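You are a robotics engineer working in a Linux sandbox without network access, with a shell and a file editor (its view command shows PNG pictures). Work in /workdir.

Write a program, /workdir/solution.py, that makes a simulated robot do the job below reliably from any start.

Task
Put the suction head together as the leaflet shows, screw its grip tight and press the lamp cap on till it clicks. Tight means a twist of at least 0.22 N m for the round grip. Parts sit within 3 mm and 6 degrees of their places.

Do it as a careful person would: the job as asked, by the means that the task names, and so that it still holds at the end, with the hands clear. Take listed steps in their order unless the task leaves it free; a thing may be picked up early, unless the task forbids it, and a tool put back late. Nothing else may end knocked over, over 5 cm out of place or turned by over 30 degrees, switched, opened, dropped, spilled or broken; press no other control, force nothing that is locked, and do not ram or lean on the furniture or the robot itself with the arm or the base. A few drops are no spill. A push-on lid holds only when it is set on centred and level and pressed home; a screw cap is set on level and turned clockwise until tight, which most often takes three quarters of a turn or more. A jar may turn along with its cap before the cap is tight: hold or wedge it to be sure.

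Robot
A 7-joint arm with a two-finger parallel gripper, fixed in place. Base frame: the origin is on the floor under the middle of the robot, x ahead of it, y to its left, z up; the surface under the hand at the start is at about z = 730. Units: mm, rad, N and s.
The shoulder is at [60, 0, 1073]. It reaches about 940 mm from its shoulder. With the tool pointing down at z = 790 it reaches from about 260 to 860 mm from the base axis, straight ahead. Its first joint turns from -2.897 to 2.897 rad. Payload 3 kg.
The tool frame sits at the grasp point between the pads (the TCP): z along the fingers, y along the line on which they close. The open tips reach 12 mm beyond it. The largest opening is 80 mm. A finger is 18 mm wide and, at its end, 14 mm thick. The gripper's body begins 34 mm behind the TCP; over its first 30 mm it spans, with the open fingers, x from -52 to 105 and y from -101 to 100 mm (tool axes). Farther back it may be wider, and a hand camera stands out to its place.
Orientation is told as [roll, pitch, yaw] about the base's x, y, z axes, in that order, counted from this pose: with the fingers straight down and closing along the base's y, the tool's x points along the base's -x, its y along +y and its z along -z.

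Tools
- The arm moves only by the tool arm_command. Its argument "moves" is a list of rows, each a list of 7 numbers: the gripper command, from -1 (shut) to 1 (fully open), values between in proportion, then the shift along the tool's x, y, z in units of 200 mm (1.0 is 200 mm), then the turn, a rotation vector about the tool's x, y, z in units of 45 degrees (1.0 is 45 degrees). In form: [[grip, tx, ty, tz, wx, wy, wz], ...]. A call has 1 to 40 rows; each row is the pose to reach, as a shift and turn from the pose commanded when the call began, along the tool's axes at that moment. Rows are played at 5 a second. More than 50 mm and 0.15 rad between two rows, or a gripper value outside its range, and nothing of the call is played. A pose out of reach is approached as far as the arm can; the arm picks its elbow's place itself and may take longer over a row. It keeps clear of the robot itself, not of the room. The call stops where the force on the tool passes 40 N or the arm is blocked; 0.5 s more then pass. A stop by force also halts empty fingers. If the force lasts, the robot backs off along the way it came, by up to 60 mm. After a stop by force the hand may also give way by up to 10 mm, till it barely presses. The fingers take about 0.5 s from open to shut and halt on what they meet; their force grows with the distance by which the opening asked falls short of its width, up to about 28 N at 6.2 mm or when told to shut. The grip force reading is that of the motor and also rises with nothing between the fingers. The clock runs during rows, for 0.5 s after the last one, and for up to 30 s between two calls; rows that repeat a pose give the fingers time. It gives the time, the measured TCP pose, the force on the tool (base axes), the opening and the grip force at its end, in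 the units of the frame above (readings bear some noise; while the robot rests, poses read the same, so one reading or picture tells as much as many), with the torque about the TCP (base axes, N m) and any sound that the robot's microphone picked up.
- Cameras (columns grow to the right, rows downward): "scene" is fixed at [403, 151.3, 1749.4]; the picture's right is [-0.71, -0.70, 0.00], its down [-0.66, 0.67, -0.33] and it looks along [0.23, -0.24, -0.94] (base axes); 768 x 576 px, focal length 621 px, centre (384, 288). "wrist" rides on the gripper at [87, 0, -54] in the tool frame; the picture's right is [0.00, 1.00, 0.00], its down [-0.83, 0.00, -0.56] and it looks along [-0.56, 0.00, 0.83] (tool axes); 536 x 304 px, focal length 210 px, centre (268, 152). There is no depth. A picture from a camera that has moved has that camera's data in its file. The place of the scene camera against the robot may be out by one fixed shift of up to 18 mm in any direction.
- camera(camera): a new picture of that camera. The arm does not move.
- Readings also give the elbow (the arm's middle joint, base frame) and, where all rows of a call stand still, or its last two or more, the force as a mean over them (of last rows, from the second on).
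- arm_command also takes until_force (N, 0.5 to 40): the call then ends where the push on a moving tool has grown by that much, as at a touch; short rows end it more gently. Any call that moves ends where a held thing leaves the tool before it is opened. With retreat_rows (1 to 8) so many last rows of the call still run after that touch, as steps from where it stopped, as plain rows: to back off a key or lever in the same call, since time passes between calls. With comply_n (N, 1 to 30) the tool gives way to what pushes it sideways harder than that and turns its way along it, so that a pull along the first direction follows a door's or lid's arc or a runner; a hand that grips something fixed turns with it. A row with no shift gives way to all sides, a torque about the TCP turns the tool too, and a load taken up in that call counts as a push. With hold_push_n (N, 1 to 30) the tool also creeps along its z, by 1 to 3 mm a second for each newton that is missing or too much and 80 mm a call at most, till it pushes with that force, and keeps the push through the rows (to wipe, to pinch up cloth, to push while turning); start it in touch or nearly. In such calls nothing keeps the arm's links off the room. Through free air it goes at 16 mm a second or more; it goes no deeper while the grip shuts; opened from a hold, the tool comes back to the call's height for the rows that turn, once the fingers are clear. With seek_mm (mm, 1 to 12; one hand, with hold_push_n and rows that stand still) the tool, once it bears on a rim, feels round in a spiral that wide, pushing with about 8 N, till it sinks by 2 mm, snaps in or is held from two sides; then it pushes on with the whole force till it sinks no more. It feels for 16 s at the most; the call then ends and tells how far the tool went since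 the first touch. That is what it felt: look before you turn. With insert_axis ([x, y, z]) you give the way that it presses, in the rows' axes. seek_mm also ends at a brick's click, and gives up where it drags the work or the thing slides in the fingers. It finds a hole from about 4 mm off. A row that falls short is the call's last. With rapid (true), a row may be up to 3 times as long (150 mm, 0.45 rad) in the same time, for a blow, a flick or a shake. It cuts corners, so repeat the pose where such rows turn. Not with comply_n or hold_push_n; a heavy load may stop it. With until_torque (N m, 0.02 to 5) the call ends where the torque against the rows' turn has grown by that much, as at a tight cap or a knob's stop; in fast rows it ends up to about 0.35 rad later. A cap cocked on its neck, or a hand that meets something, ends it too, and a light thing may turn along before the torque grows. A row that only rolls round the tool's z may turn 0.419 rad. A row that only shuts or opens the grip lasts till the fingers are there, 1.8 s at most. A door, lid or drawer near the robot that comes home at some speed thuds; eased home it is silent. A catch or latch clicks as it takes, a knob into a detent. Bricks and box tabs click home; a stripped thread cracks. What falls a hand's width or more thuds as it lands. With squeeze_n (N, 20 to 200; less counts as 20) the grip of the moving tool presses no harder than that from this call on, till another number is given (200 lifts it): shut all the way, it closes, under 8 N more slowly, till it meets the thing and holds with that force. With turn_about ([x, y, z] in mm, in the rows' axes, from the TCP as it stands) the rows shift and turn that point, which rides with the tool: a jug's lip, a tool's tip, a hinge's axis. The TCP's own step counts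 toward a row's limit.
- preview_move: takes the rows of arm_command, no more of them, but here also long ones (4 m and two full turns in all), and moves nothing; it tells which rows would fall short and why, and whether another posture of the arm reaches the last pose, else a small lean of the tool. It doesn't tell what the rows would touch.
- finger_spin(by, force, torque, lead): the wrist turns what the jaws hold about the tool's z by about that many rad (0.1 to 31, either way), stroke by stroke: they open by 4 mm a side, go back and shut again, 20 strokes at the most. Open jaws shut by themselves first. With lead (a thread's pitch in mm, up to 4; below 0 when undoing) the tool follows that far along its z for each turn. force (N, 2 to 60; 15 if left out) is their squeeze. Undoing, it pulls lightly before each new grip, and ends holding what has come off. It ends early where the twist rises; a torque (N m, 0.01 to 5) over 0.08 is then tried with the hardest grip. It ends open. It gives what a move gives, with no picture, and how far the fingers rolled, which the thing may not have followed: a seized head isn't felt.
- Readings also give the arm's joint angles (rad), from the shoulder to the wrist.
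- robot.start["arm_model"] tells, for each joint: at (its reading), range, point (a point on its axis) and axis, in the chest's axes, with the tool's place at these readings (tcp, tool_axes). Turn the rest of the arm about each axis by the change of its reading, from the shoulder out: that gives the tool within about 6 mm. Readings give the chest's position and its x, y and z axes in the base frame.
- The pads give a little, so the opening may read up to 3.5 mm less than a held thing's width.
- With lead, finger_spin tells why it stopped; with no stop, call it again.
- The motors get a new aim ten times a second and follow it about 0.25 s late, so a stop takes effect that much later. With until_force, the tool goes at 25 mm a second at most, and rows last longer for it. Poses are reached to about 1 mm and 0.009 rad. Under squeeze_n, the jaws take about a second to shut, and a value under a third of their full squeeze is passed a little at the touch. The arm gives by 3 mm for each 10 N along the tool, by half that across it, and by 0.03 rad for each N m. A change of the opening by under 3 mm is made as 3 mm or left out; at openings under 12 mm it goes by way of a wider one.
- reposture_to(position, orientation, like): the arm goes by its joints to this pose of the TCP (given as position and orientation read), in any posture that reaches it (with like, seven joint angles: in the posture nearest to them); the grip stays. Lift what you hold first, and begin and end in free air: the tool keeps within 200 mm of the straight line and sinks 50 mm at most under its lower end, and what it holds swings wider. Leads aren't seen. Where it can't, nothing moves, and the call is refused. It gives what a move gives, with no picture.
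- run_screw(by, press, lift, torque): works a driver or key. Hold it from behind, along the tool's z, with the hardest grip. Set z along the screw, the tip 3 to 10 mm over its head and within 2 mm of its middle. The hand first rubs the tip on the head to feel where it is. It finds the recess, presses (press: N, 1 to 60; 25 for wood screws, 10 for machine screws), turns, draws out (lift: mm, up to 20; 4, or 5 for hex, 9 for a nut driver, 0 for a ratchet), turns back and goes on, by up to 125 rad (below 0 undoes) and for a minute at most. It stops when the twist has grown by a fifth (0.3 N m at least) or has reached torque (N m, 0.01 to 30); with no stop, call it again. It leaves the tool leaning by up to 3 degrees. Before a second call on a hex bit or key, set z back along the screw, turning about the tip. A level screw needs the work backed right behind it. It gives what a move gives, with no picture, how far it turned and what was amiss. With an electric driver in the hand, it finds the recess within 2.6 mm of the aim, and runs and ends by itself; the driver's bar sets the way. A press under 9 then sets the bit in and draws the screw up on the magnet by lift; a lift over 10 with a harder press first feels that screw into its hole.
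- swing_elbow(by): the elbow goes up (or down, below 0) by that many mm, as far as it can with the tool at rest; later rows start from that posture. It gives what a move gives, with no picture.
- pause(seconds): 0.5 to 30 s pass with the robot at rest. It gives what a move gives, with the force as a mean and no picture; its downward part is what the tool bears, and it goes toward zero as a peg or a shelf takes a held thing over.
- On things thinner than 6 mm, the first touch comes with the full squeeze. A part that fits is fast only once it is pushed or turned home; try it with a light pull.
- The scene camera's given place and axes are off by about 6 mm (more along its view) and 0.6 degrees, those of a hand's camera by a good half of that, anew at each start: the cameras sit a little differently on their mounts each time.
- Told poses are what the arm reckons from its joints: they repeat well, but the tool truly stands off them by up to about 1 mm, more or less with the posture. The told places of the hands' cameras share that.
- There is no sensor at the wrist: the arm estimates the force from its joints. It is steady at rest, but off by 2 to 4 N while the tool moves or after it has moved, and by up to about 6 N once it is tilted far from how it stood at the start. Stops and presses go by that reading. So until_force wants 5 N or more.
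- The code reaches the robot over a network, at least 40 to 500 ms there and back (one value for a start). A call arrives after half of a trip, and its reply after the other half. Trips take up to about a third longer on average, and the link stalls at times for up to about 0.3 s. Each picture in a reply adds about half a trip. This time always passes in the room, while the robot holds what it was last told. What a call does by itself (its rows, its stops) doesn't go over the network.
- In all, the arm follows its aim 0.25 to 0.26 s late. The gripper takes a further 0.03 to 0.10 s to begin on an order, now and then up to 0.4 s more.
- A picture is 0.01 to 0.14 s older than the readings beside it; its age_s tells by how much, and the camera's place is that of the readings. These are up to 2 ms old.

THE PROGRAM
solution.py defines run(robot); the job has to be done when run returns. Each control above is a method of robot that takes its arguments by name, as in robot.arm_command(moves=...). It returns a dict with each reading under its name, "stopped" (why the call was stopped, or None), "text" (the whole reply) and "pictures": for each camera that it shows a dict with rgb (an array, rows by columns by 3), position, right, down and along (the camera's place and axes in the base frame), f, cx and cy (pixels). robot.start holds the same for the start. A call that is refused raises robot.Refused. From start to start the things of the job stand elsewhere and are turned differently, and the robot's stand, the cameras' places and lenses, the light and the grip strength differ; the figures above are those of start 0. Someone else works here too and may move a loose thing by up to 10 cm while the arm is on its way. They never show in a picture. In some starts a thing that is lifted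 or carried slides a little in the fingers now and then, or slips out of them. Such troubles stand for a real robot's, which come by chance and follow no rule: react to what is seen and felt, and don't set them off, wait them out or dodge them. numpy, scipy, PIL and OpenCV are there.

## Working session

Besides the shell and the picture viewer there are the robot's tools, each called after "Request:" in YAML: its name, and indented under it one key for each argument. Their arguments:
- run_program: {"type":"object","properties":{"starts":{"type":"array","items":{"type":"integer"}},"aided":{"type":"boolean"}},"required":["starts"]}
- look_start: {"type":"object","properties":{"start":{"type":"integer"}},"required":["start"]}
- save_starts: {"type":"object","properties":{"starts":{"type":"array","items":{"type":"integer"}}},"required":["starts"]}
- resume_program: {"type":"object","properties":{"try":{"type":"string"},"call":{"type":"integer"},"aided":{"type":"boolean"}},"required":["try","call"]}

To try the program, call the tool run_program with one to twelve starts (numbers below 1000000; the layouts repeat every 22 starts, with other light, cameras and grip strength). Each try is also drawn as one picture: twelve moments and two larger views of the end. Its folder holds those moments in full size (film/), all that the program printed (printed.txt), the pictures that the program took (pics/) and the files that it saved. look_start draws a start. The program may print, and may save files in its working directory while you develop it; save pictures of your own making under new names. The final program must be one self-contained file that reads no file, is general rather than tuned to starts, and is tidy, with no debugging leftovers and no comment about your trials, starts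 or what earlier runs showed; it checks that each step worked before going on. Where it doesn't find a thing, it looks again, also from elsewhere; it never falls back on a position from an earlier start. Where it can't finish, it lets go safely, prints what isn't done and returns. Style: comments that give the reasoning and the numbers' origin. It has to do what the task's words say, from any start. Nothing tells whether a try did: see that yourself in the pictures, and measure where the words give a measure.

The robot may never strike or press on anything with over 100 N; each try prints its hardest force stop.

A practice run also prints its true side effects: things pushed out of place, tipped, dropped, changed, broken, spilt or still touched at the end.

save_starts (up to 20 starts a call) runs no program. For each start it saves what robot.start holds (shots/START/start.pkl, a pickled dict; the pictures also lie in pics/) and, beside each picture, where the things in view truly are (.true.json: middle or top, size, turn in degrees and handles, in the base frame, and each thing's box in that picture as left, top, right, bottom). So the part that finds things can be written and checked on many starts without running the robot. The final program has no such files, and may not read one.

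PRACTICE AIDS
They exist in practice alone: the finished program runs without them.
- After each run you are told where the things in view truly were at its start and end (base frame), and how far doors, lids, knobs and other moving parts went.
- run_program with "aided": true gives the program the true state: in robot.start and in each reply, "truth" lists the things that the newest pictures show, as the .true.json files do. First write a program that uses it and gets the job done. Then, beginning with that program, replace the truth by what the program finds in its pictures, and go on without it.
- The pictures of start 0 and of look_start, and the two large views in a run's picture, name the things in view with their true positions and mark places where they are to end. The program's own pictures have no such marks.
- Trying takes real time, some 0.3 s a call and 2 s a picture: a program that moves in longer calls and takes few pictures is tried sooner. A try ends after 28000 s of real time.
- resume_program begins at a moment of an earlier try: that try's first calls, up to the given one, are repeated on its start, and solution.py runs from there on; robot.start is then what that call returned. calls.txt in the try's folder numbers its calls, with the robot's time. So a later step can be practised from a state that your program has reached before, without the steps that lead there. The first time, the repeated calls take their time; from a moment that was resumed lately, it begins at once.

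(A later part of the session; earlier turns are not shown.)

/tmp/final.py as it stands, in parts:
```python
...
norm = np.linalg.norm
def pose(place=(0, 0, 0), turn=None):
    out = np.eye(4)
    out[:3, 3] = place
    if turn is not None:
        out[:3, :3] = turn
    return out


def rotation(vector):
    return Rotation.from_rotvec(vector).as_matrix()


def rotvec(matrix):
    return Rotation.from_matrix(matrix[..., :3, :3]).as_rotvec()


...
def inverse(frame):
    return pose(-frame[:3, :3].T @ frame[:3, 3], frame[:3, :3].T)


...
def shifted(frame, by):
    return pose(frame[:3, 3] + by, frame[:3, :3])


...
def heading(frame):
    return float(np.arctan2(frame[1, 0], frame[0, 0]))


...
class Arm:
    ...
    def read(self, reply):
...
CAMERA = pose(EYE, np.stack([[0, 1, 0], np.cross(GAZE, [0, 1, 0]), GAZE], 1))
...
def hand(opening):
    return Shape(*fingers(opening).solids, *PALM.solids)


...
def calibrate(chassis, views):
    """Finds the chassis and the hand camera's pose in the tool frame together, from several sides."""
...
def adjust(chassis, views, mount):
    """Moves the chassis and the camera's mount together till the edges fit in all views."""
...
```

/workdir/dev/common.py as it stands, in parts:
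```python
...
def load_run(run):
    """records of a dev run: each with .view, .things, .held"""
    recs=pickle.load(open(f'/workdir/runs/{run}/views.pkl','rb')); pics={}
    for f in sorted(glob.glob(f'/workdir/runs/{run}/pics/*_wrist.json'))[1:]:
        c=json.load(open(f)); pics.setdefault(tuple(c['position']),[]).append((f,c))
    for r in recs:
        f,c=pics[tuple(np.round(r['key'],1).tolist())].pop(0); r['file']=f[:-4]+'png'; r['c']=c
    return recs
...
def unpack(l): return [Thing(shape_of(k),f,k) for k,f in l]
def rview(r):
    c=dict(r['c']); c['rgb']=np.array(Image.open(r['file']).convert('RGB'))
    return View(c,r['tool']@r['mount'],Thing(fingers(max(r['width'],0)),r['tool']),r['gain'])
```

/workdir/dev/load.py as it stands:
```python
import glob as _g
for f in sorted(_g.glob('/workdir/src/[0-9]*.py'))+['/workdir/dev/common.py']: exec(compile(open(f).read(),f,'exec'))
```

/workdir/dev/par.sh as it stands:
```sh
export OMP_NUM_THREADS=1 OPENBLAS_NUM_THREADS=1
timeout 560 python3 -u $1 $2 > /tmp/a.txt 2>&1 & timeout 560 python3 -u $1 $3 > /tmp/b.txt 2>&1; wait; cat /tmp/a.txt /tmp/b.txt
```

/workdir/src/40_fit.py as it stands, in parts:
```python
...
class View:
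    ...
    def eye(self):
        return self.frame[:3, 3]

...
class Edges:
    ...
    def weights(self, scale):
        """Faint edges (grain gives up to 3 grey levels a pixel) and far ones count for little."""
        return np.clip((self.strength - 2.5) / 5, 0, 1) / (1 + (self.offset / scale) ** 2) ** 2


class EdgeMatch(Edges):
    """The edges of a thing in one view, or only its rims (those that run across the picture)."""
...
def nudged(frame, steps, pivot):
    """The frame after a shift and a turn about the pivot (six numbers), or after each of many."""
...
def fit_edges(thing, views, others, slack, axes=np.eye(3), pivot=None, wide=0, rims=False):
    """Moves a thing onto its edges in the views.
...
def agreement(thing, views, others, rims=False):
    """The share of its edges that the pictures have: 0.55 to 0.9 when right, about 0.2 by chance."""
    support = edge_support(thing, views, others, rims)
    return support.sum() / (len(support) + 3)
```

View /workdir/pics/v.png

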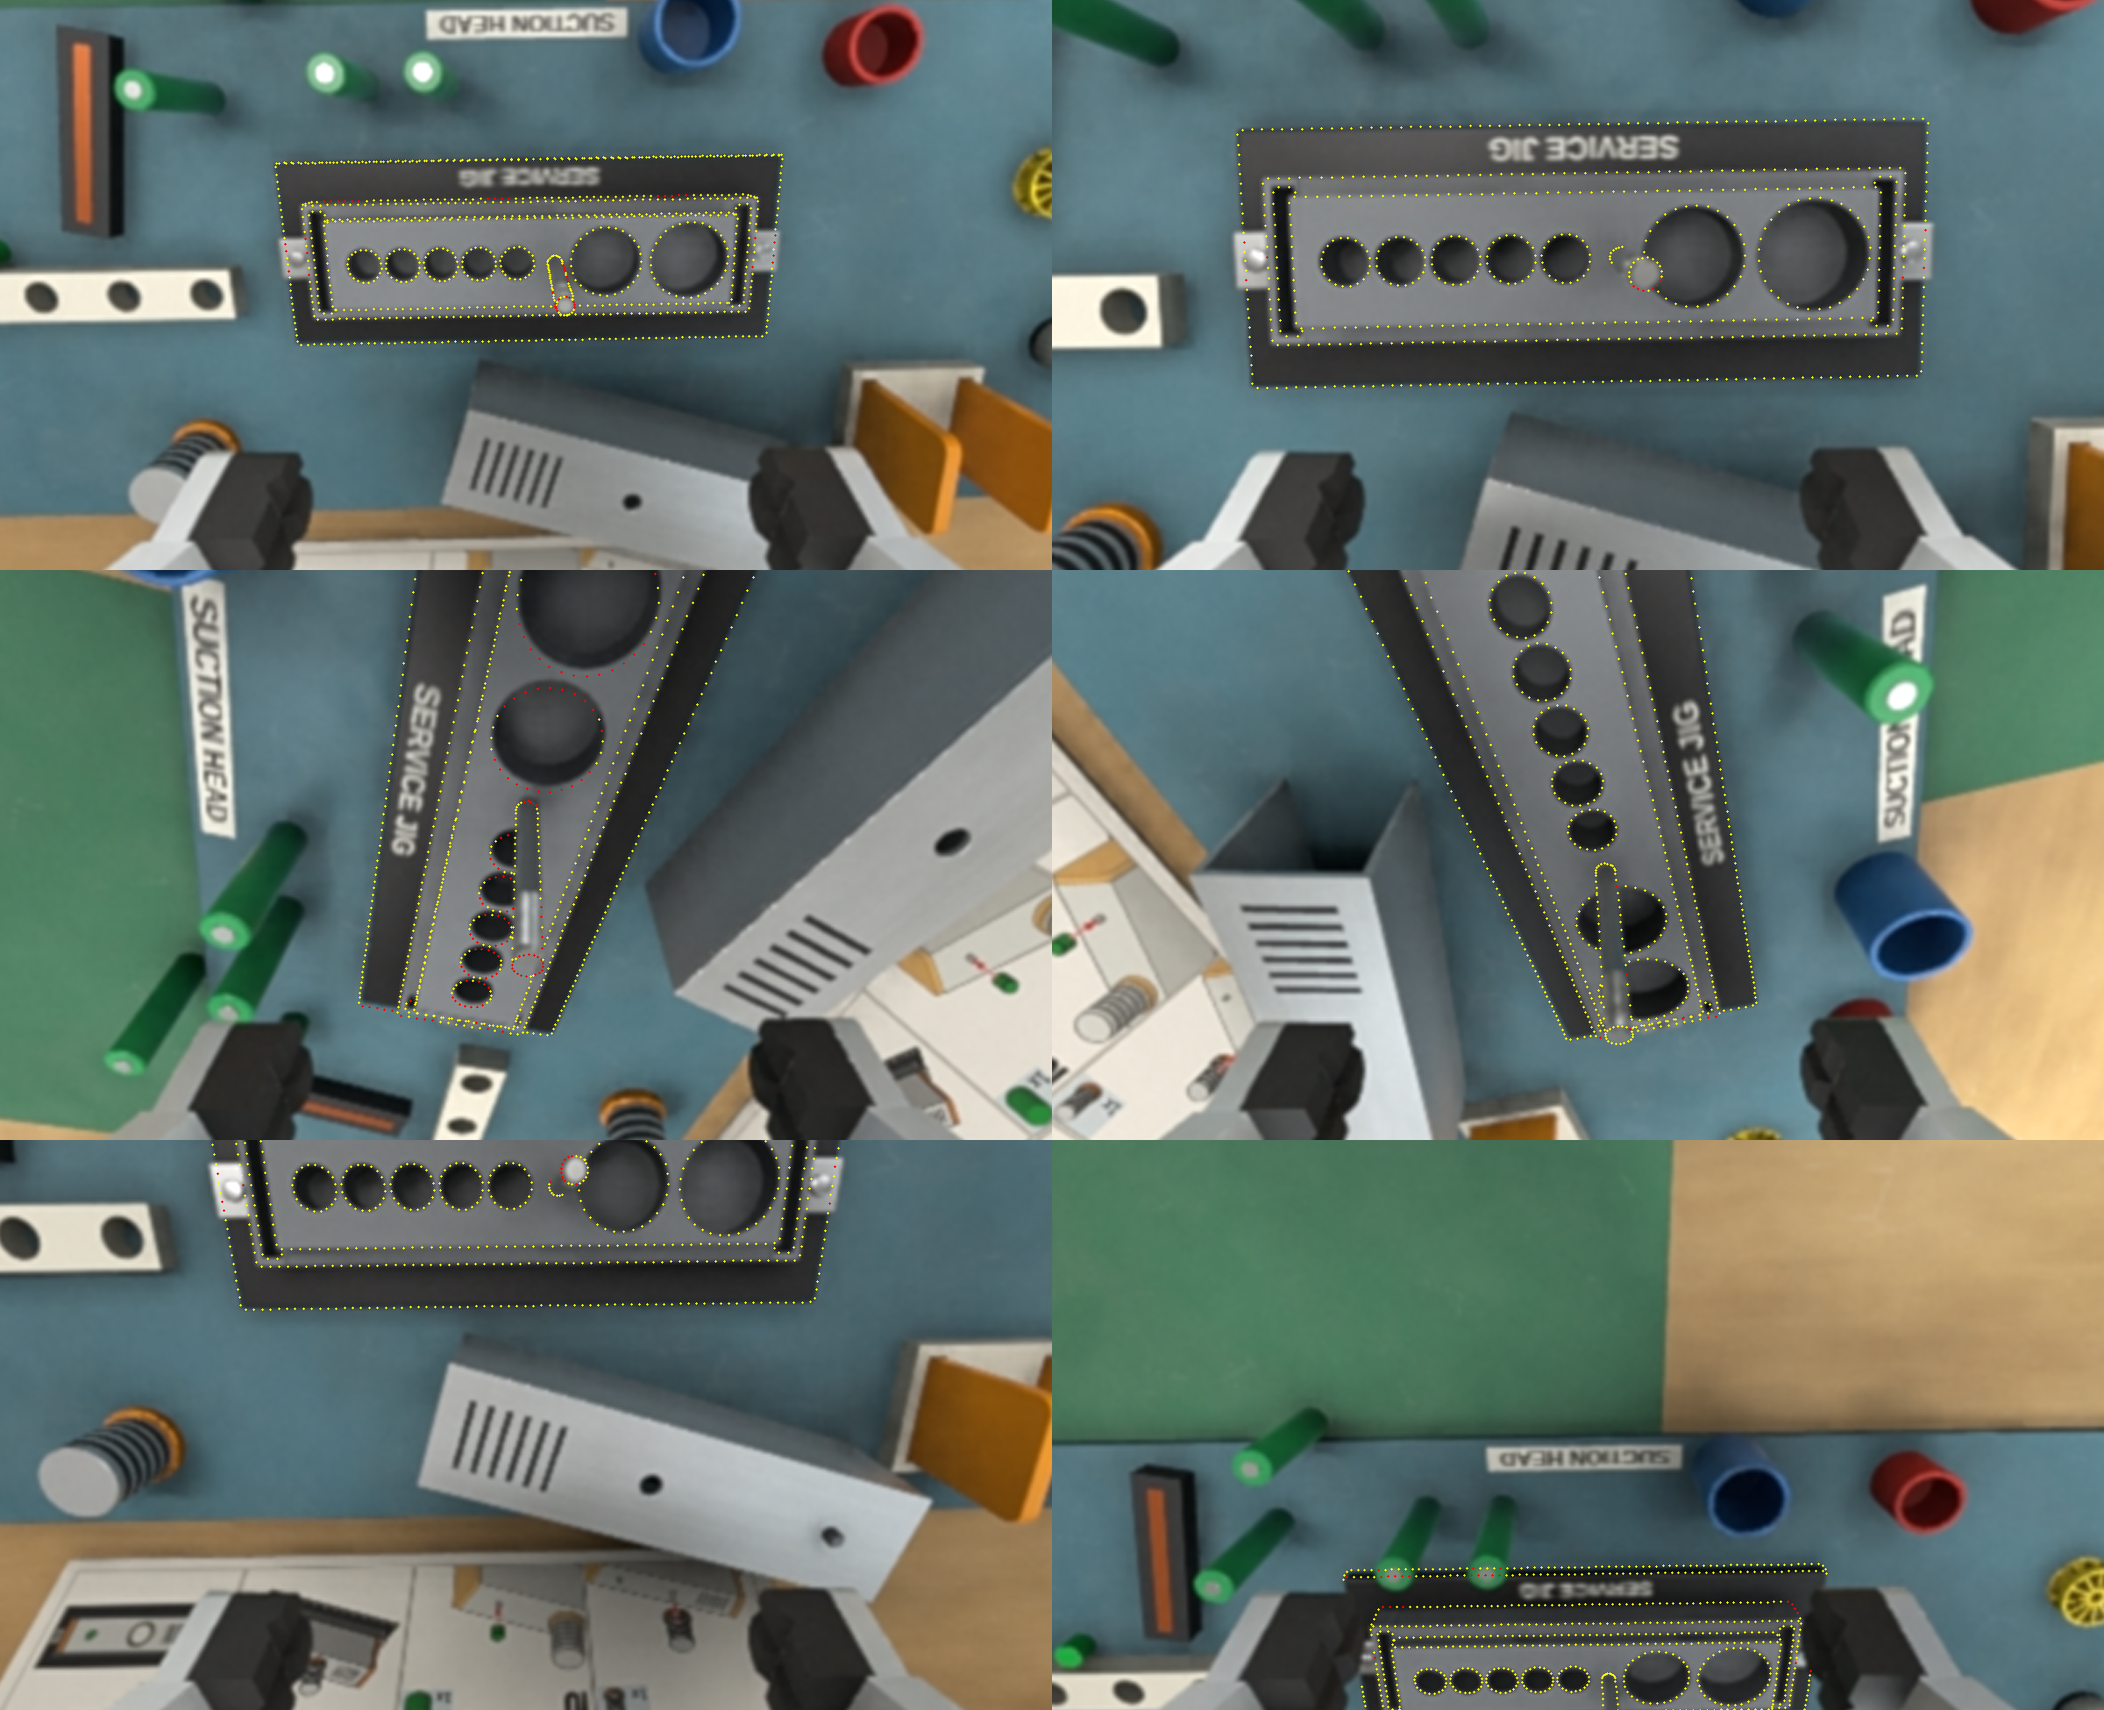

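```bash
cd /workdir; cat > dev/t_cal4.py <<'E'
import sys
exec(open('/workdir/dev/load.py').read())
def show(tag,ch,views,mount): 
    m=inverse(CAMERA)@mount; a=[agreement(ch,[v],[]) for v in views]; print(tag,m[:3,3].round(1),np.degrees(rotvec(m)).round(2),ch.frame[:3,3].round(1),round(np.degrees(heading(ch.frame)),2),np.round(a,2),round(np.mean(a),3))
for run in sys.argv[1].split(','):
    recs=load_run(run); gain=recs[6]['gain']
    print(run,[r['c'].get('age_s') for r in recs[:6]],recs[0]['c']['f'],[k for k in recs[0]['c']])
    for k in (0.98,0.99,1,1.01,1.02):
        views=[rview(dict(r,gain=gain)) for r in recs[:6]]
        for v in views: v.focal*=k
        ch=[t for t in unpack(recs[0]['things']) if t.kind=='chassis'][0]
        mount=calibrate(ch,views); mount=adjust(ch,views,mount); show(f'  f {k}',ch,views,mount)
        if k==1:
            for v,r in zip(views,recs):
                s=fit_edges(fit_edges(ch,[v],[],(3,3,3,.5,.5,.5),wide=5),[v],[],(3,3,3,.5,.5,.5)); d=inverse(ch.frame)@s.frame
                told=pose(r['c']['position'],np.stack([r['c']['right'],r['c']['down'],r['c']['along']],1)); m=inverse(r['tool'])@told
                print('      ',d[:3,3].round(1),np.degrees(rotvec(d)).round(2),round(agreement(s,[v],[]),2),'told',m[:3,3].round(1),np.degrees(rotvec(inverse(CAMERA)@m)).round(2))
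E
sh dev/par.sh dev/t_cal4.py 026_start79,026_start86 026_start93,026_start85
```

```text
026_start79 [0.118, 0.101, 0.101, 0.104, 0.123, 0.115] 210.2 ['position', 'right', 'down', 'along', 'f', 'cx', 'cy', 'age_s']
  f 0.98 [-1.2  0.6 10.3] [0.82 0.34 0.8 ] [640.3  98.3 736.5] -90.03 [0.72 0.74 0.8  0.67 0.89 0.76] 0.761
  f 0.99 [-1.3  0.4  8.2] [0.77 0.39 0.81] [640.3  98.4 736.1] -90.04 [0.74 0.74 0.8  0.66 0.88 0.8 ] 0.771
  f 1 [-0.8 -1.1  2.8] [0.44 0.22 0.77] [639.8  97.9 738.6] -90.05 [0.78 0.83 0.64 0.84 0.88 0.77] 0.788
       [ 0.4 -0.2 -0.3] [ 0.07 -0.05 -0.07] 0.82 told [ 86.3   1.2 -54.6] [-0.08 -0.01 -0.04]
       [ 0.3  0.2 -0.1] [ 0.09 -0.14 -0.23] 0.93 told [ 86.6   1.5 -54.4] [-0.   -0.04 -0.09]
       [-3.   0.3 -0.6] [ 0.45 -0.07  0.13] 0.91 told [ 87.6   0.8 -54.6] [-0.05  0.08 -0.03]
       [-0.3 -0.1 -0.6] [-0.13 -0.2   0.19] 0.92 told [ 85.2  -0.2 -54.4] [-0.01 -0.01 -0.03]
       [-0.2 -0.2 -0.2] [-0.18 -0.1  -0.1 ] 0.91 told [ 86.5   1.2 -54.5] [-0.04 -0.   -0.01]
       [-0.4  1.  -0.2] [ 0.67 -0.17  0.02] 0.85 told [ 86.3   1.1 -54.3] [-0.04 -0.    0.01]
  f 1.01 [-0.7 -1.4  0.5] [0.37 0.19 0.76] [639.8  97.8 738.5] -90.05 [0.78 0.84 0.65 0.86 0.88 0.79] 0.801
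  f 1.02 [-0.7 -1.5 -1.4] [0.33 0.2  0.76] [639.9  97.8 737.9] -90.05 [0.77 0.83 0.64 0.85 0.89 0.8 ] 0.798
026_start86 [0.089, 0.066, 0.071, 0.08, 0.075, 0.077] 210.2 ['position', 'right', 'down', 'along', 'f', 'cx', 'cy', 'age_s']
  f 0.98 [1.5 1.7 0.6] [-0.08 -0.23  0.27] [640.   49.9 739. ] -90.08 [0.79 0.9  0.83 0.83 0.84 0.74] 0.822
  f 0.99 [ 1.5  1.5 -1.6] [-0.13 -0.23  0.27] [640.   49.9 738.6] -90.08 [0.81 0.92 0.86 0.87 0.87 0.77] 0.851
  f 1 [ 1.5  1.4 -3.6] [-0.14 -0.23  0.27] [640.1  49.9 738.1] -90.08 [0.82 0.93 0.88 0.89 0.9  0.8 ] 0.87
       [-0.1  0.2  0. ] [0.04 0.02 0.01] 0.82 told [ 88.3   2.  -54.2] [ 0.01 -0.11  0.08]
       [ 0.  -0.1 -0. ] [-0.25 -0.02 -0.03] 0.94 told [ 88.3   1.7 -54.2] [-0.05 -0.07 -0.  ]
       [ 0. -0. -0.] [-0.09 -0.03  0.  ] 0.88 told [ 88.5  -0.7 -54.6] [-0.02  0.05  0.07]
       [-0.   0.1 -0.4] [ 0.12 -0.17 -0.02] 0.9 told [ 85.5   1.6 -54.7] [-0.05 -0.02 -0.02]
       [-0.  -0.2  0.1] [-0.28 -0.02  0.01] 0.91 told [ 87.8   1.8 -54.4] [-0.06 -0.06  0.02]
       [ 0.   1.5 -1.2] [0.74 0.07 0.06] 0.83 told [ 88.    1.6 -54. ] [-0.07 -0.07  0.02]
  f 1.01 [ 1.5  1.2 -5.6] [-0.2  -0.23  0.26] [640.2  49.9 737.6] -90.07 [0.81 0.93 0.87 0.89 0.91 0.79] 0.866
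  f 1.02 [ 1.6  0.9 -7.7] [-0.25 -0.24  0.26] [640.3  49.9 737.3] -90.07 [0.78 0.92 0.84 0.86 0.9  0.76] 0.844
026_start93 [0.105, 0.097, 0.098, 0.101, 0.095, 0.085] 210.2 ['position', 'right', 'down', 'along', 'f', 'cx', 'cy', 'age_s']
  f 0.98 [ 2.1 -4.8  5.9] [0.48 0.03 0.06] [489.2 488.3 737.6] -45.06 [0.75 0.76 0.82 0.79 0.87 0.81] 0.798
  f 0.99 [ 2.1 -5.1  4. ] [0.42 0.02 0.06] [489.2 488.4 737. ] -45.06 [0.78 0.76 0.83 0.81 0.87 0.82] 0.81
  f 1 [ 2.3 -5.5  1.7] [ 0.35 -0.02  0.07] [489.3 488.4 736.6] -45.08 [0.78 0.78 0.78 0.82 0.88 0.82] 0.811
       [-0.2  0.3  0.1] [ 0.46 -0.07 -0.13] 0.8 told [ 85.5  -0.2 -54.8] [ 0.01 -0.06 -0.01]
       [ 0.6 -0.2 -0.3] [-0.33 -0.09 -0.15] 0.92 told [ 86.1  -0.4 -55. ] [0.   0.01 0.05]
       [-0.9  0.2  0.1] [0.44 0.17 0.1 ] 0.89 told [ 86.1   1.1 -54.7] [ 0.01  0.   -0.  ]
       [-0.  -0.2  0.3] [ 0.13 -0.15  0.15] 0.87 told [ 86.5  -1.3 -54.7] [ 0.   -0.04  0.04]
       [0.2 0.  0.2] [-0.14  0.03 -0.05] 0.89 told [ 85.6  -0.1 -54.8] [ 0.   -0.08  0.04]
       [ 0.1 -0.  -0.6] [-0.87 -0.22 -0.18] 0.84 told [ 85.4  -0.6 -54.6] [-0.01 -0.03 -0.05]
  f 1.01 [ 2.9 -5.8 -1.2] [ 0.26 -0.17  0.04] [489.6 488.  736.9] -45.11 [0.77 0.86 0.72 0.82 0.89 0.81] 0.812
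  f 1.02 [ 2.9 -6.  -3.4] [ 0.22 -0.18  0.05] [489.6 488.  736.5] -45.12 [0.75 0.86 0.71 0.78 0.88 0.81] 0.799
026_start85 [0.023, 0.049, 0.03, 0.025, 0.046, 0.042] 210.2 ['position', 'right', 'down', 'along', 'f', 'cx', 'cy', 'age_s']
  f 0.98 [-1.1 -1.6  2.2] [-0.07  0.05  0.23] [640.  -49.9 738.3] -90.01 [0.71 0.86 0.78 0.82 0.88 0.67] 0.786
  f 0.99 [-1.1 -1.7  0. ] [-0.09  0.07  0.22] [640.1 -49.9 737.9] -90.0 [0.74 0.87 0.8  0.85 0.88 0.69] 0.807
  f 1 [-1.1 -1.7 -2. ] [-0.1   0.08  0.2 ] [640.1 -49.9 737.4] -89.98 [0.76 0.88 0.81 0.87 0.87 0.71] 0.816
       [ 0.  -0.4 -0.2] [-0.28  0.02 -0.04] 0.78 told [ 88.2   1.5 -54.4] [-0.06 -0.01 -0.13]
       [ 0.2 -0.1  0.2] [-0.41 -0.07 -0.04] 0.9 told [ 87.9   1.7 -54.1] [ 0.05 -0.   -0.12]
       [-0.1 -0.  -0.2] [-0.1   0.03  0.03] 0.81 told [ 88.3  -0.4 -54.7] [-0.11  0.07 -0.02]
       [-0.   0.  -0.3] [ 0.1  -0.11 -0.  ] 0.88 told [ 85.2   1.5 -54.8] [ 0.    0.07 -0.05]
       [-0.2  0.   0.3] [-0.51 -0.07  0.01] 0.9 told [ 87.8   1.4 -54.4] [ 0.01 -0.02 -0.09]
       [-0.5  2.9 -2.1] [ 0.97 -0.01 -0.02] 0.81 told [ 88.    1.5 -54.5] [ 0.01 -0.01 -0.11]
  f 1.01 [-1.2 -1.8 -4. ] [-0.11  0.09  0.18] [640.2 -49.9 737. ] -89.95 [0.75 0.87 0.8  0.87 0.86 0.75] 0.816
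  f 1.02 [-1.3 -2.1 -6.2] [-0.17  0.1   0.16] [640.2 -49.9 736.7] -89.94 [0.75 0.86 0.77 0.84 0.84 0.75] 0.801
```

```bash
cd /workdir; cat src/20_arm.py
```

```text
# ----------------------------------------------------------------------------------------------
# The arm
# ----------------------------------------------------------------------------------------------

class Trouble(Exception):
    """A step did not work out; the text says what was seen or felt."""


class Arm:
    """Moves to absolute poses, by rows that count from the pose last commanded."""

    ROW_MM, ROW_RAD = 46.0, 0.135               # a little under a row's limits of 50 mm, 0.15 rad
    FULL = 80.0                                 # the largest opening
    ASTRAY = 'the arm fell short'

    def __init__(self, robot):
        self.robot = robot
        self.sounds = ''                        # all that was heard since this was last cleared
        self.read(robot.start)
        self.aim, self.opening = self.pose.copy(), self.FULL

    def read(self, reply):
        self.reply = reply
        turn = Rotation.from_euler('xyz', reply['orientation']).as_matrix() @ FINGERS_DOWN
        self.pose = pose(reply['position'], turn)
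        self.force, self.torque = np.array(reply['force'], float), reply['ft_torque'][2]
        self.width, self.joints = reply['grip_width'], reply['joint angles']
        self.sounds += ''.join(line for line in reply['text'].splitlines() if line.startswith('heard'))
        dbg('   heard', reply.get('heard')) if 'heard' in reply['text'] else None
        dbg('   STOP', dbg_text(reply)[:250], self.pose[:3, 3], self.force) if reply['stopped'] and 'asked' not in reply['stopped'] and 'mean' not in reply['text'] else None
        return reply

    def path(self, start, goals, step):
        """Poses one row apart through all goals; each corner is repeated so it is not cut."""
        out, (tip1, yaw1) = [], split_turn(start, self.joints[6])
        for goal in goals:
            (tip0, yaw0), (tip1, yaw1) = (tip1, yaw1), split_turn(goal)
            if abs(azimuth(goal[:3, 3]) - azimuth(start[:3, 3])) < 0.1 and abs(wrap(yaw1 - yaw0)) < 0.3:
                yaw1 = yaw0 + wrap(yaw1 - yaw0)             # on the way up or down, the wrist is not unwound
            shift = goal[:3, 3] - start[:3, 3]
            count = int(np.ceil(max(norm(shift) / step, 1e-6,
                                    np.hypot(norm(tip1 - tip0), yaw1 - yaw0) / self.ROW_RAD)))
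            for k in np.arange(1, count + 1) / count:
                turn = rotation(tip0 + k * (tip1 - tip0)) @ tool_turn(yaw0 + k * (yaw1 - yaw0))
                out.append(pose(start[:3, 3] + k * shift, turn))
            out.append(goal)
            start = goal
        return out

    def rows(self, poses):
        grip, turn, out = 2 * np.clip(self.opening, 0, self.FULL) / self.FULL - 1, np.zeros(3), []
        for step in inverse(self.aim) @ np.array(poses):
            short = rotvec(step)                # past half a turn, the long way round carries on
            turn = min(short, short - 2 * np.pi * unit(short), key=lambda way: norm(way - turn))
            out.append([float(v) for v in (grip, *step[:3, 3] / 200, *turn / rad(45))])
        return out

    def play(self, poses, **options):
        """Plays the poses; returns why the arm stopped short, or None."""
        while poses:
            # A call has 40 rows at most, and a rotation vector is unambiguous under half a turn.
            turned = [norm(rotvec(inverse(self.aim) @ p)) > 2.8 for p in poses[:40]]
            count = turned.index(True) if any(turned) else len(turned)
            reply = self.read(self.robot.arm_command(moves=self.rows(poses[:count]), **options))
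            start, self.aim, poses = self.aim, poses[count - 1], poses[count:]
            miss = inverse(self.aim) @ self.pose
            if "lies on the row's line" in reply['text']:
                line = unit((self.aim - start)[:3, 3])
                self.aim = shifted(self.aim, line * (line @ (self.pose - self.aim)[:3, 3]))
                return reply['stopped']
            short = norm(miss[:3, 3]) > 5 or norm(rotvec(miss)) > 0.04
            if reply['stopped'] or short or 'commanded pose is now' in reply['text']:
                self.aim = self.pose.copy()     # the robot then counts from where it stands
                return reply['stopped'] or self.ASTRAY
        return None

    def move(self, *goals, step=ROW_MM, **options):
        return self.play(self.path(self.aim, goals, step), **options)

    def go(self, *goals, step=ROW_MM):
        """A move through free air, which has to arrive."""
        stopped = self.move(*goals, step=step)
        if stopped == self.ASTRAY and norm((goals[-1] - self.pose)[:3, 3]) < 15:
            stopped = self.move(goals[-1], step=step)       # after a push, the aim was not quite known
        if stopped:
            raise Trouble(stopped)

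    def reaches(self, *goals):
        """Asks the robot whether it can get through these poses from where it stands."""
        poses = self.path(self.aim, goals, step=150)
        stride = len(poses) // 20 + 1
        reply = self.robot.preview_move(moves=self.rows(poses[::-stride][::-1]))
        dbg('   preview', reply['text'][:200]) if reply.get('would fall short') else None
        return not reply.get('would fall short')

    def arrive(self, goal):
        """Moves there as exactly as the motors can: their aim goes in steps of 0.8 mm and 0.009 rad."""
        for _ in range(4):
            self.go(goal)
            miss = inverse(goal) @ self.pose
            if np.abs(miss[:3, 3]).max() < 0.45 and np.abs(rotvec(miss)).max() < 0.0065:
                break
            # Part of the miss is that rounding, so only part of it is put down to the aim.
            self.aim = goal @ pose(0.65 * miss[:3, 3], rotation(0.65 * rotvec(miss)))

    def slide(self, by, **options):
        return self.move(shifted(self.aim, by), **options)

    def sink(self, depth):
        """Goes down till something is met; returns how much of the depth is left.

        The force reading drifts by up to 6 N in motion, so a touch counts when it is felt twice.
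        """
        end, left = self.aim[2, 3] - depth, np.inf
        while True:
            stopped = self.move(at_height(self.aim, end), until_force=7)
            before, left = left, self.pose[2, 3] - end
            if not stopped or left < 4 or left > before - 1.5:
                return left

    def seek(self, push):
        """Feels round for the way in, and then presses down with that force."""
        down = [float(v) for v in -self.aim[2, :3]]
        self.play([self.aim] * 3, hold_push_n=push, seek_mm=3, insert_axis=down)
        self.aim = self.pose.copy()

    def spin(self, **options):
        """Turns what the jaws hold, stroke by stroke; returns why that stopped, or None."""
        stopped = self.read(self.robot.finger_spin(**options))['stopped']
        self.aim, self.opening = self.pose.copy(), self.width
        return stopped

    def raise_elbow(self):
        """From the hub, brings the elbow straight up, in steps that keep the tool near its place.

        With the upper arm upright, the first and third joints can be turned against each other
        without a sweep. The arm only tells these postures apart a little farther out.
        """
        upright = posture(self.pose) + self.joints[2] * np.array([-1, 0, 1, 0, 0, 0, 0])
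        steps = [(self.pose, like) for like in np.linspace(self.joints, upright, int(abs(self.joints[1]) / 0.35 + 1.7))]
        outer = shifted(self.pose, 90 * outward(self.pose))
        for tool, like in steps[1:] + [(outer, posture(outer))]:
            self.read(self.robot.reposture_to(position=tool[:3, 3].tolist(), like=like.tolist(),
                                              orientation=self.reply['orientation']))
            dbg('   reposture', self.joints)
            self.aim = self.pose.copy()

    def set_jaws(self, opening, **options):
        self.opening = opening
        return self.play([self.aim] * 2, **options)

    def picture(self, camera):
        self.read(self.robot.pause(seconds=0.5))        # after a move the tool creeps on by up to 1 mm
        return self.robot.camera(camera=camera)['pictures'][camera]
```

```bash
cd /workdir; cat > dev/t_cal5.py <<'E'
import sys
exec(open('/workdir/dev/load.py').read())
def adjust2(chassis, views, mount, firm):
    errors = np.zeros((len(views), 3))
    firmness = np.r_[[1e-3] * 3, 1e9, 1e9, 1, [1e-2] * 3, [1e3] * 3, [firm] * errors.size]
    for search in (3, 3, 3, 2, 2, 1.5, 1.5):
        normal, right = np.diag(firmness), -firmness * np.r_[np.zeros(12), errors.ravel()]
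        for view, error, which in zip(views, errors, np.eye(len(views))):
            view.frame = shifted(view.hand.frame @ mount, error)
            match = EdgeMatch(view, chassis, [], search)
            own = -match.rows(view.eye) @ np.kron(np.eye(2), view.frame[:3, :3])
            rows = np.hstack([match.rows(chassis.middle), own, np.kron(which, -match.slope)])
            weighted = rows.T * match.weights(0.7 * search)
            normal, right = normal + weighted @ rows, right + weighted @ match.offset
        step = np.linalg.solve(normal, right)
        chassis.frame = nudged(chassis.frame, step[:6], chassis.middle)
        mount = mount @ pose(step[6:9], rotation(step[9:12]))
        errors += step[12:].reshape(-1, 3)
    for view, error in zip(views, errors):
        view.frame = shifted(view.hand.frame @ mount, error)
    adjust2.e=errors
    return mount
old=adjust
def show(tag,ch,views,mount,e=''): 
    m=inverse(CAMERA)@mount; a=[agreement(ch,[v],[]) for v in views]; print(tag,m[:3,3].round(1),np.degrees(rotvec(m)).round(2),ch.frame[:3,3].round(1),round(np.degrees(heading(ch.frame)),2),round(min(a),2),round(np.mean(a),3),e)
for run in sorted(glob.glob('runs/'+sys.argv[1])):
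    run=run[5:]
    recs=load_run(run); gain=recs[6]['gain']
    for firm in (None,30,5):
        adjust=old if firm is None else functools.partial(adjust2,firm=firm)
        views=[rview(dict(r,gain=gain)) for r in recs[:6]]
        ch=[t for t in unpack(recs[0]['things']) if t.kind=='chassis'][0]
        mount=calibrate(ch,views); show(run if firm is None else f'      {firm:4}',ch,views,mount,norm(adjust2.e,axis=1).round(1) if firm else '')
E
set -f; sh -f dev/par.sh dev/t_cal5.py '025_*' '026_*'
```

```text
025_start66 [ 0.2 -1.7  3.7] [-0.11 -0.18 -0.17] [639.7 -49.5 737.5] -89.87 0.8 0.836 
        30 [ 0.  -1.4  3.5] [-0.08 -0.13 -0.11] [639.7 -49.5 737.7] -89.91 0.81 0.845 [0.1 0.3 0.1 0.1 0.2 0.2]
         5 [-0.  -1.2  3.3] [-0.05 -0.12 -0.1 ] [639.8 -49.4 737.8] -89.92 0.81 0.846 [0.2 0.4 0.2 0.2 0.3 0.4]
025_start69 [-0.3  2.6  0.8] [-0.32  0.09 -0.04] [639.8  49.8 737.8] -90.06 0.78 0.865 
        30 [-0.2  2.3  0.6] [-0.4   0.06 -0.05] [639.9  49.8 737.9] -90.05 0.79 0.873 [0.1 0.1 0.1 0.2 0.1 0.4]
         5 [-0.1  2.1  0.6] [-0.45  0.06 -0.06] [639.9  49.8 737.9] -90.05 0.79 0.874 [0.2 0.2 0.2 0.3 0.1 0.6]
025_start70 [1.3 1.3 0.7] [ 0.21 -0.16 -0.08] [558.7 417.5 737. ] -44.96 0.8 0.864 
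        30 [1.2 1.2 0.7] [ 0.19 -0.14 -0.05] [558.8 417.5 737. ] -44.98 0.8 0.867 [0.1 0.1 0.1 0.1 0.2 0.1]
         5 [1.2 1.1 0.6] [ 0.18 -0.15 -0.  ] [558.8 417.5 737. ] -45.03 0.8 0.868 [0.2 0.2 0.1 0.1 0.3 0.4]
025_start71 [-3.8 -0.4 -0.9] [-0.32  0.21 -0.04] [488.7 487.5 738.4] -45.02 0.79 0.868 
        30 [-3.6 -0.3 -1. ] [-0.31  0.17 -0.03] [488.7 487.5 738.5] -45.05 0.81 0.883 [0.3 0.3 0.1 0.2 0.2 0.2]
         5 [-3.5 -0.2 -1.1] [-0.29  0.16 -0.04] [488.7 487.5 738.5] -45.04 0.82 0.884 [0.4 0.4 0.2 0.2 0.2 0.4]
025_start72 [-1.7 -0.2 10.1] [ 0.02 -0.12  0.28] [640.9 -50.6 738. ] -90.18 0.79 0.861 
        30 [-1.6 -0.1 10.1] [ 0.05 -0.14  0.24] [640.9 -50.6 738. ] -90.15 0.8 0.867 [0.1 0.2 0.1 0.  0.2 0.2]
         5 [-1.6  0.  10. ] [ 0.08 -0.15  0.22] [640.9 -50.6 737.9] -90.13 0.8 0.868 [0.2 0.3 0.2 0.1 0.4 0.5]
025_start73 [2.5 1.2 9. ] [-0.11  0.08 -0.02] [640.9  -0.4 738.6] -90.08 0.77 0.86 
        30 [2.6 1.1 8.9] [-0.12  0.06 -0.04] [640.9  -0.4 738.6] -90.06 0.79 0.869 [0.2 0.1 0.1 0.1 0.2 0.3]
         5 [2.7 1.1 8.9] [-0.13  0.05 -0.05] [640.9  -0.4 738.6] -90.05 0.79 0.87 [0.3 0.1 0.2 0.2 0.2 0.5]
025_start74 [-1.9  2.6 -7.7] [0.26 0.29 0.02] [640.4  -0.8 737.9] -89.97 0.8 0.879 
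        30 [-1.5  2.6 -7.9] [ 0.24  0.23 -0.  ] [640.4  -0.8 738.1] -89.96 0.84 0.892 [0.3 0.1 0.2 0.2 0.2 0.2]
         5 [-1.4  2.7 -8. ] [0.25 0.21 0.01] [640.5  -0.8 738.2] -89.98 0.84 0.894 [0.4 0.2 0.2 0.4 0.2 0.4]
025_start75 [0.7 3.  3.5] [ 0.31  0.07 -0.38] [639.8 -50.  737.9] -90.02 0.79 0.862 
        30 [0.8 2.9 3.4] [ 0.3   0.05 -0.38] [639.8 -50.1 737.9] -90.02 0.79 0.865 [0.2 0.1 0.2 0.1 0.2 0.1]
         5 [0.8 2.9 3.3] [ 0.28  0.05 -0.37] [639.9 -50.1 737.9] -90.03 0.8 0.866 [0.2 0.3 0.3 0.2 0.3 0.5]
025_start76 [3.9 2.9 0.6] [0.14 0.33 0.01] [639.3 -50.4 736.9] -89.97 0.79 0.851 
        30 [4.  2.8 0.4] [0.1  0.31 0.03] [639.4 -50.4 737. ] -90.0 0.8 0.862 [0.2 0.2 0.2 0.2 0.2 0.3]
         5 [4.  2.8 0.3] [0.09 0.31 0.03] [639.5 -50.4 737.1] -90.0 0.81 0.864 [0.3 0.3 0.3 0.3 0.3 0.5]
025_start77 [3.3 1.3 6.4] [-0.15  0.38  0.06] [640.1  50.8 737.4] -89.86 0.78 0.854 
        30 [3.4 1.2 6.4] [-0.17  0.34  0.03] [640.1  50.8 737.4] -89.84 0.78 0.858 [0.  0.1 0.1 0.2 0.2 0.1]
         5 [3.5 1.2 6.3] [-0.17  0.34  0.03] [640.1  50.8 737.5] -89.84 0.78 0.858 [0.1 0.2 0.2 0.2 0.2 0.5]
025_start84 [-0.8 -0.9 -1. ] [-0.12 -0.25 -0.26] [690.   99.9 737.9] -89.97 0.81 0.857 
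        30 [-0.5 -0.9 -1.1] [-0.13 -0.31 -0.31] [690.1  99.9 738.1] -89.95 0.81 0.864 [0.2 0.2 0.1 0.2 0.2 0.1]
         5 [-0.4 -0.8 -1.3] [-0.13 -0.32 -0.35] [690.1  99.9 738.2] -89.91 0.82 0.866 [0.4 0.2 0.2 0.3 0.3 0.4]
025_start87 [-2.8  1.1  1.7] [-0.23 -0.11  0.16] [640.4   0.  738.6] -89.91 0.77 0.829 
        30 [-2.9  1.2  1.5] [-0.2  -0.1   0.18] [640.4   0.  738.7] -89.92 0.78 0.836 [0.2 0.1 0.1 0.1 0.2 0.2]
         5 [-3.   1.3  1.4] [-0.19 -0.08  0.17] [640.4   0.  738.7] -89.91 0.78 0.837 [0.2 0.1 0.1 0.1 0.4 0.5]
026_start109 [-0.9  2.7  0.1] [-0.32  0.17  0.13] [639.7  -0.2 737.8] -90.13 0.81 0.88 
        30 [-0.8  2.7 -0. ] [-0.34  0.16  0.15] [639.8  -0.2 738. ] -90.14 0.85 0.895 [0.3 0.2 0.2 0.1 0.3 0.2]
         5 [-0.8  2.8 -0.1] [-0.33  0.16  0.17] [639.8  -0.2 738.1] -90.16 0.85 0.897 [0.4 0.3 0.3 0.2 0.4 0.5]
026_start67 [ 1.3 -1.4  1.6] [-0.42  0.23 -0.15] [639.7  -0.6 738.1] -90.12 0.74 0.838 
        30 [ 1.8 -1.7  1.6] [-0.47  0.14 -0.2 ] [639.7  -0.6 737.9] -90.11 0.76 0.848 [0.2 0.1 0.2 0.2 0.2 0.3]
         5 [ 1.9 -2.   1.6] [-0.52  0.11 -0.21] [639.8  -0.6 737.8] -90.1 0.77 0.85 [0.2 0.3 0.4 0.3 0.3 0.7]
026_start68 [ 1.6 -1.9 -3. ] [-0.06 -0.08  0.15] [639.7 -50.3 737.2] -90.0 0.81 0.848 
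        30 [ 1.4 -1.8 -3.2] [-0.05 -0.05  0.16] [639.8 -50.2 737.3] -90.0 0.81 0.86 [0.3 0.1 0.1 0.1 0.3 0.1]
         5 [ 1.3 -1.7 -3.3] [-0.04 -0.03  0.13] [639.8 -50.2 737.4] -89.97 0.81 0.861 [0.4 0.2 0.2 0.2 0.4 0.5]
026_start78 [-1.  -0.4  4.6] [ 0.11  0.09 -0.2 ] [640.   0. 737.] -90.01 0.79 0.858 
        30 [-1.1 -0.5  4.6] [ 0.07  0.11 -0.21] [640.    0.  737.1] -89.99 0.8 0.866 [0.3 0.  0.1 0.1 0.1 0.2]
         5 [-1.2 -0.6  4.5] [ 0.04  0.13 -0.24] [640.1   0.1 737.1] -89.96 0.81 0.866 [0.4 0.  0.2 0.1 0.2 0.4]
026_start79 [-1.1 -0.9  3.4] [0.48 0.31 0.8 ] [639.9  98.1 738.1] -90.05 0.64 0.783 
        30 [-0.3 -0.7  5.1] [0.52 0.27 0.71] [640.2  98.9 736.4] -89.98 0.81 0.852 [0.6 0.7 0.9 0.9 0.3 0.4]
         5 [-0.  -1.   5.1] [0.45 0.21 0.58] [640.3  98.9 736.3] -89.86 0.81 0.861 [0.8 0.7 1.  1.1 0.6 0.7]
026_start80 [ 2.7 -5.4 -1.8] [ 0.32 -0.37  0.54] [640.5   0.7 738.4] -90.04 0.82 0.87 
        30 [ 2.4 -5.4 -1.8] [ 0.31 -0.31  0.55] [640.5   0.7 738.5] -90.03 0.83 0.881 [0.3 0.3 0.3 0.2 0.1 0.2]
         5 [ 2.3 -5.3 -1.9] [ 0.32 -0.29  0.57] [640.5   0.7 738.5] -90.05 0.82 0.882 [0.4 0.4 0.3 0.2 0.2 0.6]
026_start81 [ 0.4  2.3 -0.8] [ 0.01 -0.04 -0.03] [639.6  -0.4 737.3] -90.09 0.79 0.859 
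        30 [ 0.6  2.3 -1. ] [-0.03 -0.07 -0.06] [639.7  -0.4 737.5] -90.06 0.81 0.873 [0.3 0.2 0.1 0.2 0.2 0.2]
         5 [ 0.6  2.4 -1.1] [-0.03 -0.06 -0.1 ] [639.7  -0.4 737.6] -90.03 0.81 0.874 [0.3 0.2 0.1 0.3 0.3 0.4]
026_start82 [ 1.   0.6 -2.4] [-0.14 -0.1  -0.01] [639.4  50.2 737.2] -90.09 0.8 0.871 
        30 [ 0.9  1.1 -2.9] [-0.05 -0.07  0.  ] [639.4  50.2 737.6] -90.1 0.84 0.888 [0.3 0.3 0.2 0.1 0.1 0.1]
         5 [ 0.8  1.5 -3.1] [ 0.01 -0.06  0.02] [639.4  50.1 737.8] -90.12 0.85 0.891 [0.5 0.5 0.3 0.1 0.4 0.6]
026_start83 [-4.2  0.2 -3.8] [ 0.16 -0.01 -0.12] [522.7 452.5 737.3] -44.94 0.81 0.874 
        30 [-4.4  0.  -3.9] [ 0.13  0.03 -0.09] [522.7 452.6 737.3] -44.96 0.82 0.879 [0.2 0.1 0.1 0.1 0.2 0.2]
         5 [-4.4 -0.  -4. ] [ 0.11  0.04 -0.05] [522.7 452.6 737.3] -45.0 0.82 0.88 [0.2 0.1 0.2 0.2 0.3 0.4]
026_start85 [-1.1 -1.7 -2. ] [-0.1   0.08  0.2 ] [640.1 -49.9 737.4] -89.98 0.72 0.817 
        30 [-1.1 -2.1 -2. ] [-0.2   0.07  0.25] [640.2 -49.9 737.5] -90.03 0.73 0.831 [0.2 0.2 0.1 0.2 0.2 0.4]
         5 [-1.  -2.5 -2.1] [-0.28  0.05  0.3 ] [640.3 -49.9 737.4] -90.08 0.74 0.834 [0.3 0.4 0.3 0.4 0.3 0.9]
026_start86 [ 1.5  1.4 -3.6] [-0.14 -0.23  0.27] [640.1  49.9 738.1] -90.08 0.8 0.87 
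        30 [ 1.5  1.3 -3.6] [-0.17 -0.22  0.29] [640.2  49.9 738.1] -90.09 0.8 0.872 [0.2 0.1 0.  0.2 0.2 0.1]
         5 [ 1.6  1.2 -3.7] [-0.19 -0.23  0.35] [640.2  49.9 738.1] -90.15 0.8 0.873 [0.2 0.1 0.1 0.3 0.3 0.4]
026_start93 [ 2.3 -5.5  1.7] [ 0.35 -0.02  0.07] [489.3 488.4 736.6] -45.08 0.78 0.811 
        30 [ 2.9 -6.1  2.4] [ 0.26 -0.11  0.  ] [489.3 488.5 736. ] -45.04 0.78 0.852 [0.2 0.7 0.5 0.4 0.2 0.2]
         5 [ 2.9 -6.6  2.6] [ 0.17 -0.12 -0.05] [489.3 488.5 735.7] -45.0 0.78 0.854 [0.3 0.8 0.6 0.5 0.4 0.4]
```

```bash
cd /workdir; for r in runs/02[56]_*; do python3 - $r <<'E'
import sys,glob,json
fs=sorted(glob.glob(sys.argv[1]+'/pics/*_wrist.json'))[1:7]
print(sys.argv[1][5:],round(sum(json.load(open(f)).get('age_s',0) for f in fs)/6,3),end='; ')
E
done; echo; head -30 runs/026_start79/calls.txt | cut -c1-200; grep -h "  held " runs/026_start79/log.txt | head -20 | cut -c1-110;  grep -h "lowered" runs/026_start79/log.txt | grep -c SEEK; for r in runs/02[56]_*; do echo -n "${r#runs/}:$(grep lowered $r/log.txt | grep -c SEEK) "; done
```

```text
025_start66 0.121; 025_start69 0.03; 025_start70 0.038; 025_start71 0.035; 025_start72 0.025; 025_start73 0.034; 025_start74 0.029; 025_start75 0.035; 025_start76 0.028; 025_start77 0.042; 025_start84 0.042; 025_start87 0.087; 026_start109 0.03; 026_start67 0.088; 026_start68 0.107; 026_start78 0.041; 026_start79 0.11; 026_start80 0.033; 026_start81 0.042; 026_start82 0.038; 026_start83 0.025; 026_start85 0.036; 026_start86 0.076; 026_start93 0.097; 
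1 1.1 s arm_command
2 1.4 s preview_move
3 3.9 s arm_command
4 5.2 s pause
5 5.4 s camera
6 5.8 s preview_move
7 8.1 s arm_command
8 9.4 s pause
9 9.6 s camera
10 10.0 s preview_move
11 13.9 s arm_command
12 15.2 s pause
13 15.4 s camera
14 15.8 s preview_move
15 21.5 s arm_command
16 22.7 s pause
17 23.2 s camera
18 23.6 s preview_move
19 27.3 s arm_command
20 28.5 s pause
21 28.7 s camera
22 29.1 s preview_move
23 32.0 s arm_command
24 33.3 s pause
25 33.5 s camera
26 36.0 s arm_command
27 36.2 s preview_move
28 39.5 s arm_command
29 40.8 s pause
30 41.0 s camera
144   held [-0.16,-0.1,-0.0]r[0.0,-0.0,0.0] 0.44 slid [1.13,-0.0,-1.34]r[0.0,-0.3,-0.0] 0.44 0.00 
176   held [0.02,-0.0,0.0]r[-0.0,0.0,-0.0] 0.09 slid [13.8,-0.0,-11.74]r[0.0,17.8,-0.0] 0.25 0.09 SLID
336   held [-0.58,-0.11,-0.03]r[0.0,-0.0,0.0] 0.50 slid [0.3,-0.0,-0.76]r[-0.0,0.3,-0.0] 0.47 0.01 
390   held [-0.33,-0.11,-0.02]r[0.0,-0.0,0.0] 0.47 slid [-0.68,-0.0,0.07]r[-0.0,0.5,-0.0] 0.47 -0.00 
479   held [-0.34,-0.08,-0.03]r[0.0,0.0,0.0] 0.47 slid [-1.1,0.0,1.2]r[0.0,1.6,-0.0] 0.62 0.01 
532   held [-0.17,-0.04,-0.01]r[0.0,-0.0,0.0] 0.24 slid [0.65,-0.0,-0.87]r[-0.0,1.5,0.0] 0.36 -0.01 
604   held [-0.37,-0.04,-0.01]r[0.0,-0.0,0.0] 0.37 slid [-0.12,0.0,-1.47]r[0.0,-1.5,0.0] 0.39 0.04 
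662   held [-0.06,-0.05,-0.02]r[0.0,0.0,0.0] 0.45 slid [1.0,0.0,-0.97]r[-0.0,0.1,0.0] 0.48 -0.04 
710   held [-0.25,-0.09,-0.01]r[0.0,-0.0,0.0] 0.52 slid [-3.33,-0.0,1.65]r[-0.0,-1.2,-0.0] 0.63 -0.05 
766   held [-0.1,-0.01,-0.01]r[-0.0,0.0,0.0] 0.28 slid [0.5,0.0,-1.53]r[-0.0,0.9,-0.0] 0.50 0.03 
815   held [-0.36,0.01,-0.01]r[-0.0,-0.0,-0.0] 0.42 slid [0.55,0.0,-1.23]r[0.0,1.5,0.0] 0.50 -0.00 
865   held [0.0,-0.02,-0.0]r[-0.0,0.0,0.0] 0.42 slid [0.4,-0.0,-0.37]r[0.0,0.6,0.0] 0.47 0.01 
925   held [-0.25,-0.01,-0.02]r[-0.0,-0.0,-0.0] 0.37 slid [-0.03,0.0,-0.27]r[-0.0,1.6,0.0] 0.49 0.12 
974   held [-0.14,-0.02,-0.01]r[-0.0,-0.0,0.0] 0.26 slid [2.97,0.0,-1.07]r[-0.0,3.3,-0.0] 0.42 0.05 
1031   held [-0.18,-0.28,-0.06]r[0.0,0.0,-0.0] 0.43 slid [6.31,-0.0,-3.93]r[0.0,0.2,-0.0] 0.30 -0.00 
1072   held [0.23,-0.33,0.01]r[0.0,-0.1,-0.0] 0.33 slid [-0.92,0.0,2.67]r[0.0,0.1,-0.0] 0.29 -0.01 
1126   held [-0.12,-0.07,-0.03]r[0.0,0.0,0.0] 0.37 slid [-1.97,-0.0,0.85]r[0.0,0.9,-0.0] 0.61 -0.00 
1183   held [-0.54,-0.12,-0.03]r[0.0,-0.0,0.0] 0.53 slid [-0.96,0.0,0.69]r[0.0,1.7,-0.0] 0.69 -0.01 
1238   held [-0.42,-0.07,0.0]r[0.0,0.0,-0.0] 0.39 slid [-0.57,0.0,-1.75]r[0.0,-0.4,-0.0] 0.55 0.03 
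1294   held [0.06,-0.07,-0.02]r[-0.0,0.0,0.0] 0.44 slid [-5.91,0.0,0.99]r[-0.0,-3.3,0.0] 0.52 0.10 
4
025_start66:0 025_start69:1 025_start70:0 025_start71:0 025_start72:1 025_start73:4 025_start74:0 025_start75:0 025_start76:0 025_start77:1 025_start84:0 025_start87:1 026_start109:1 026_start67:0 026_start68:0 026_start78:2 026_start79:4 026_start80:3 026_start81:2 026_start82:0 026_start83:0 026_start85:1 026_start86:1 026_start93:0 
```

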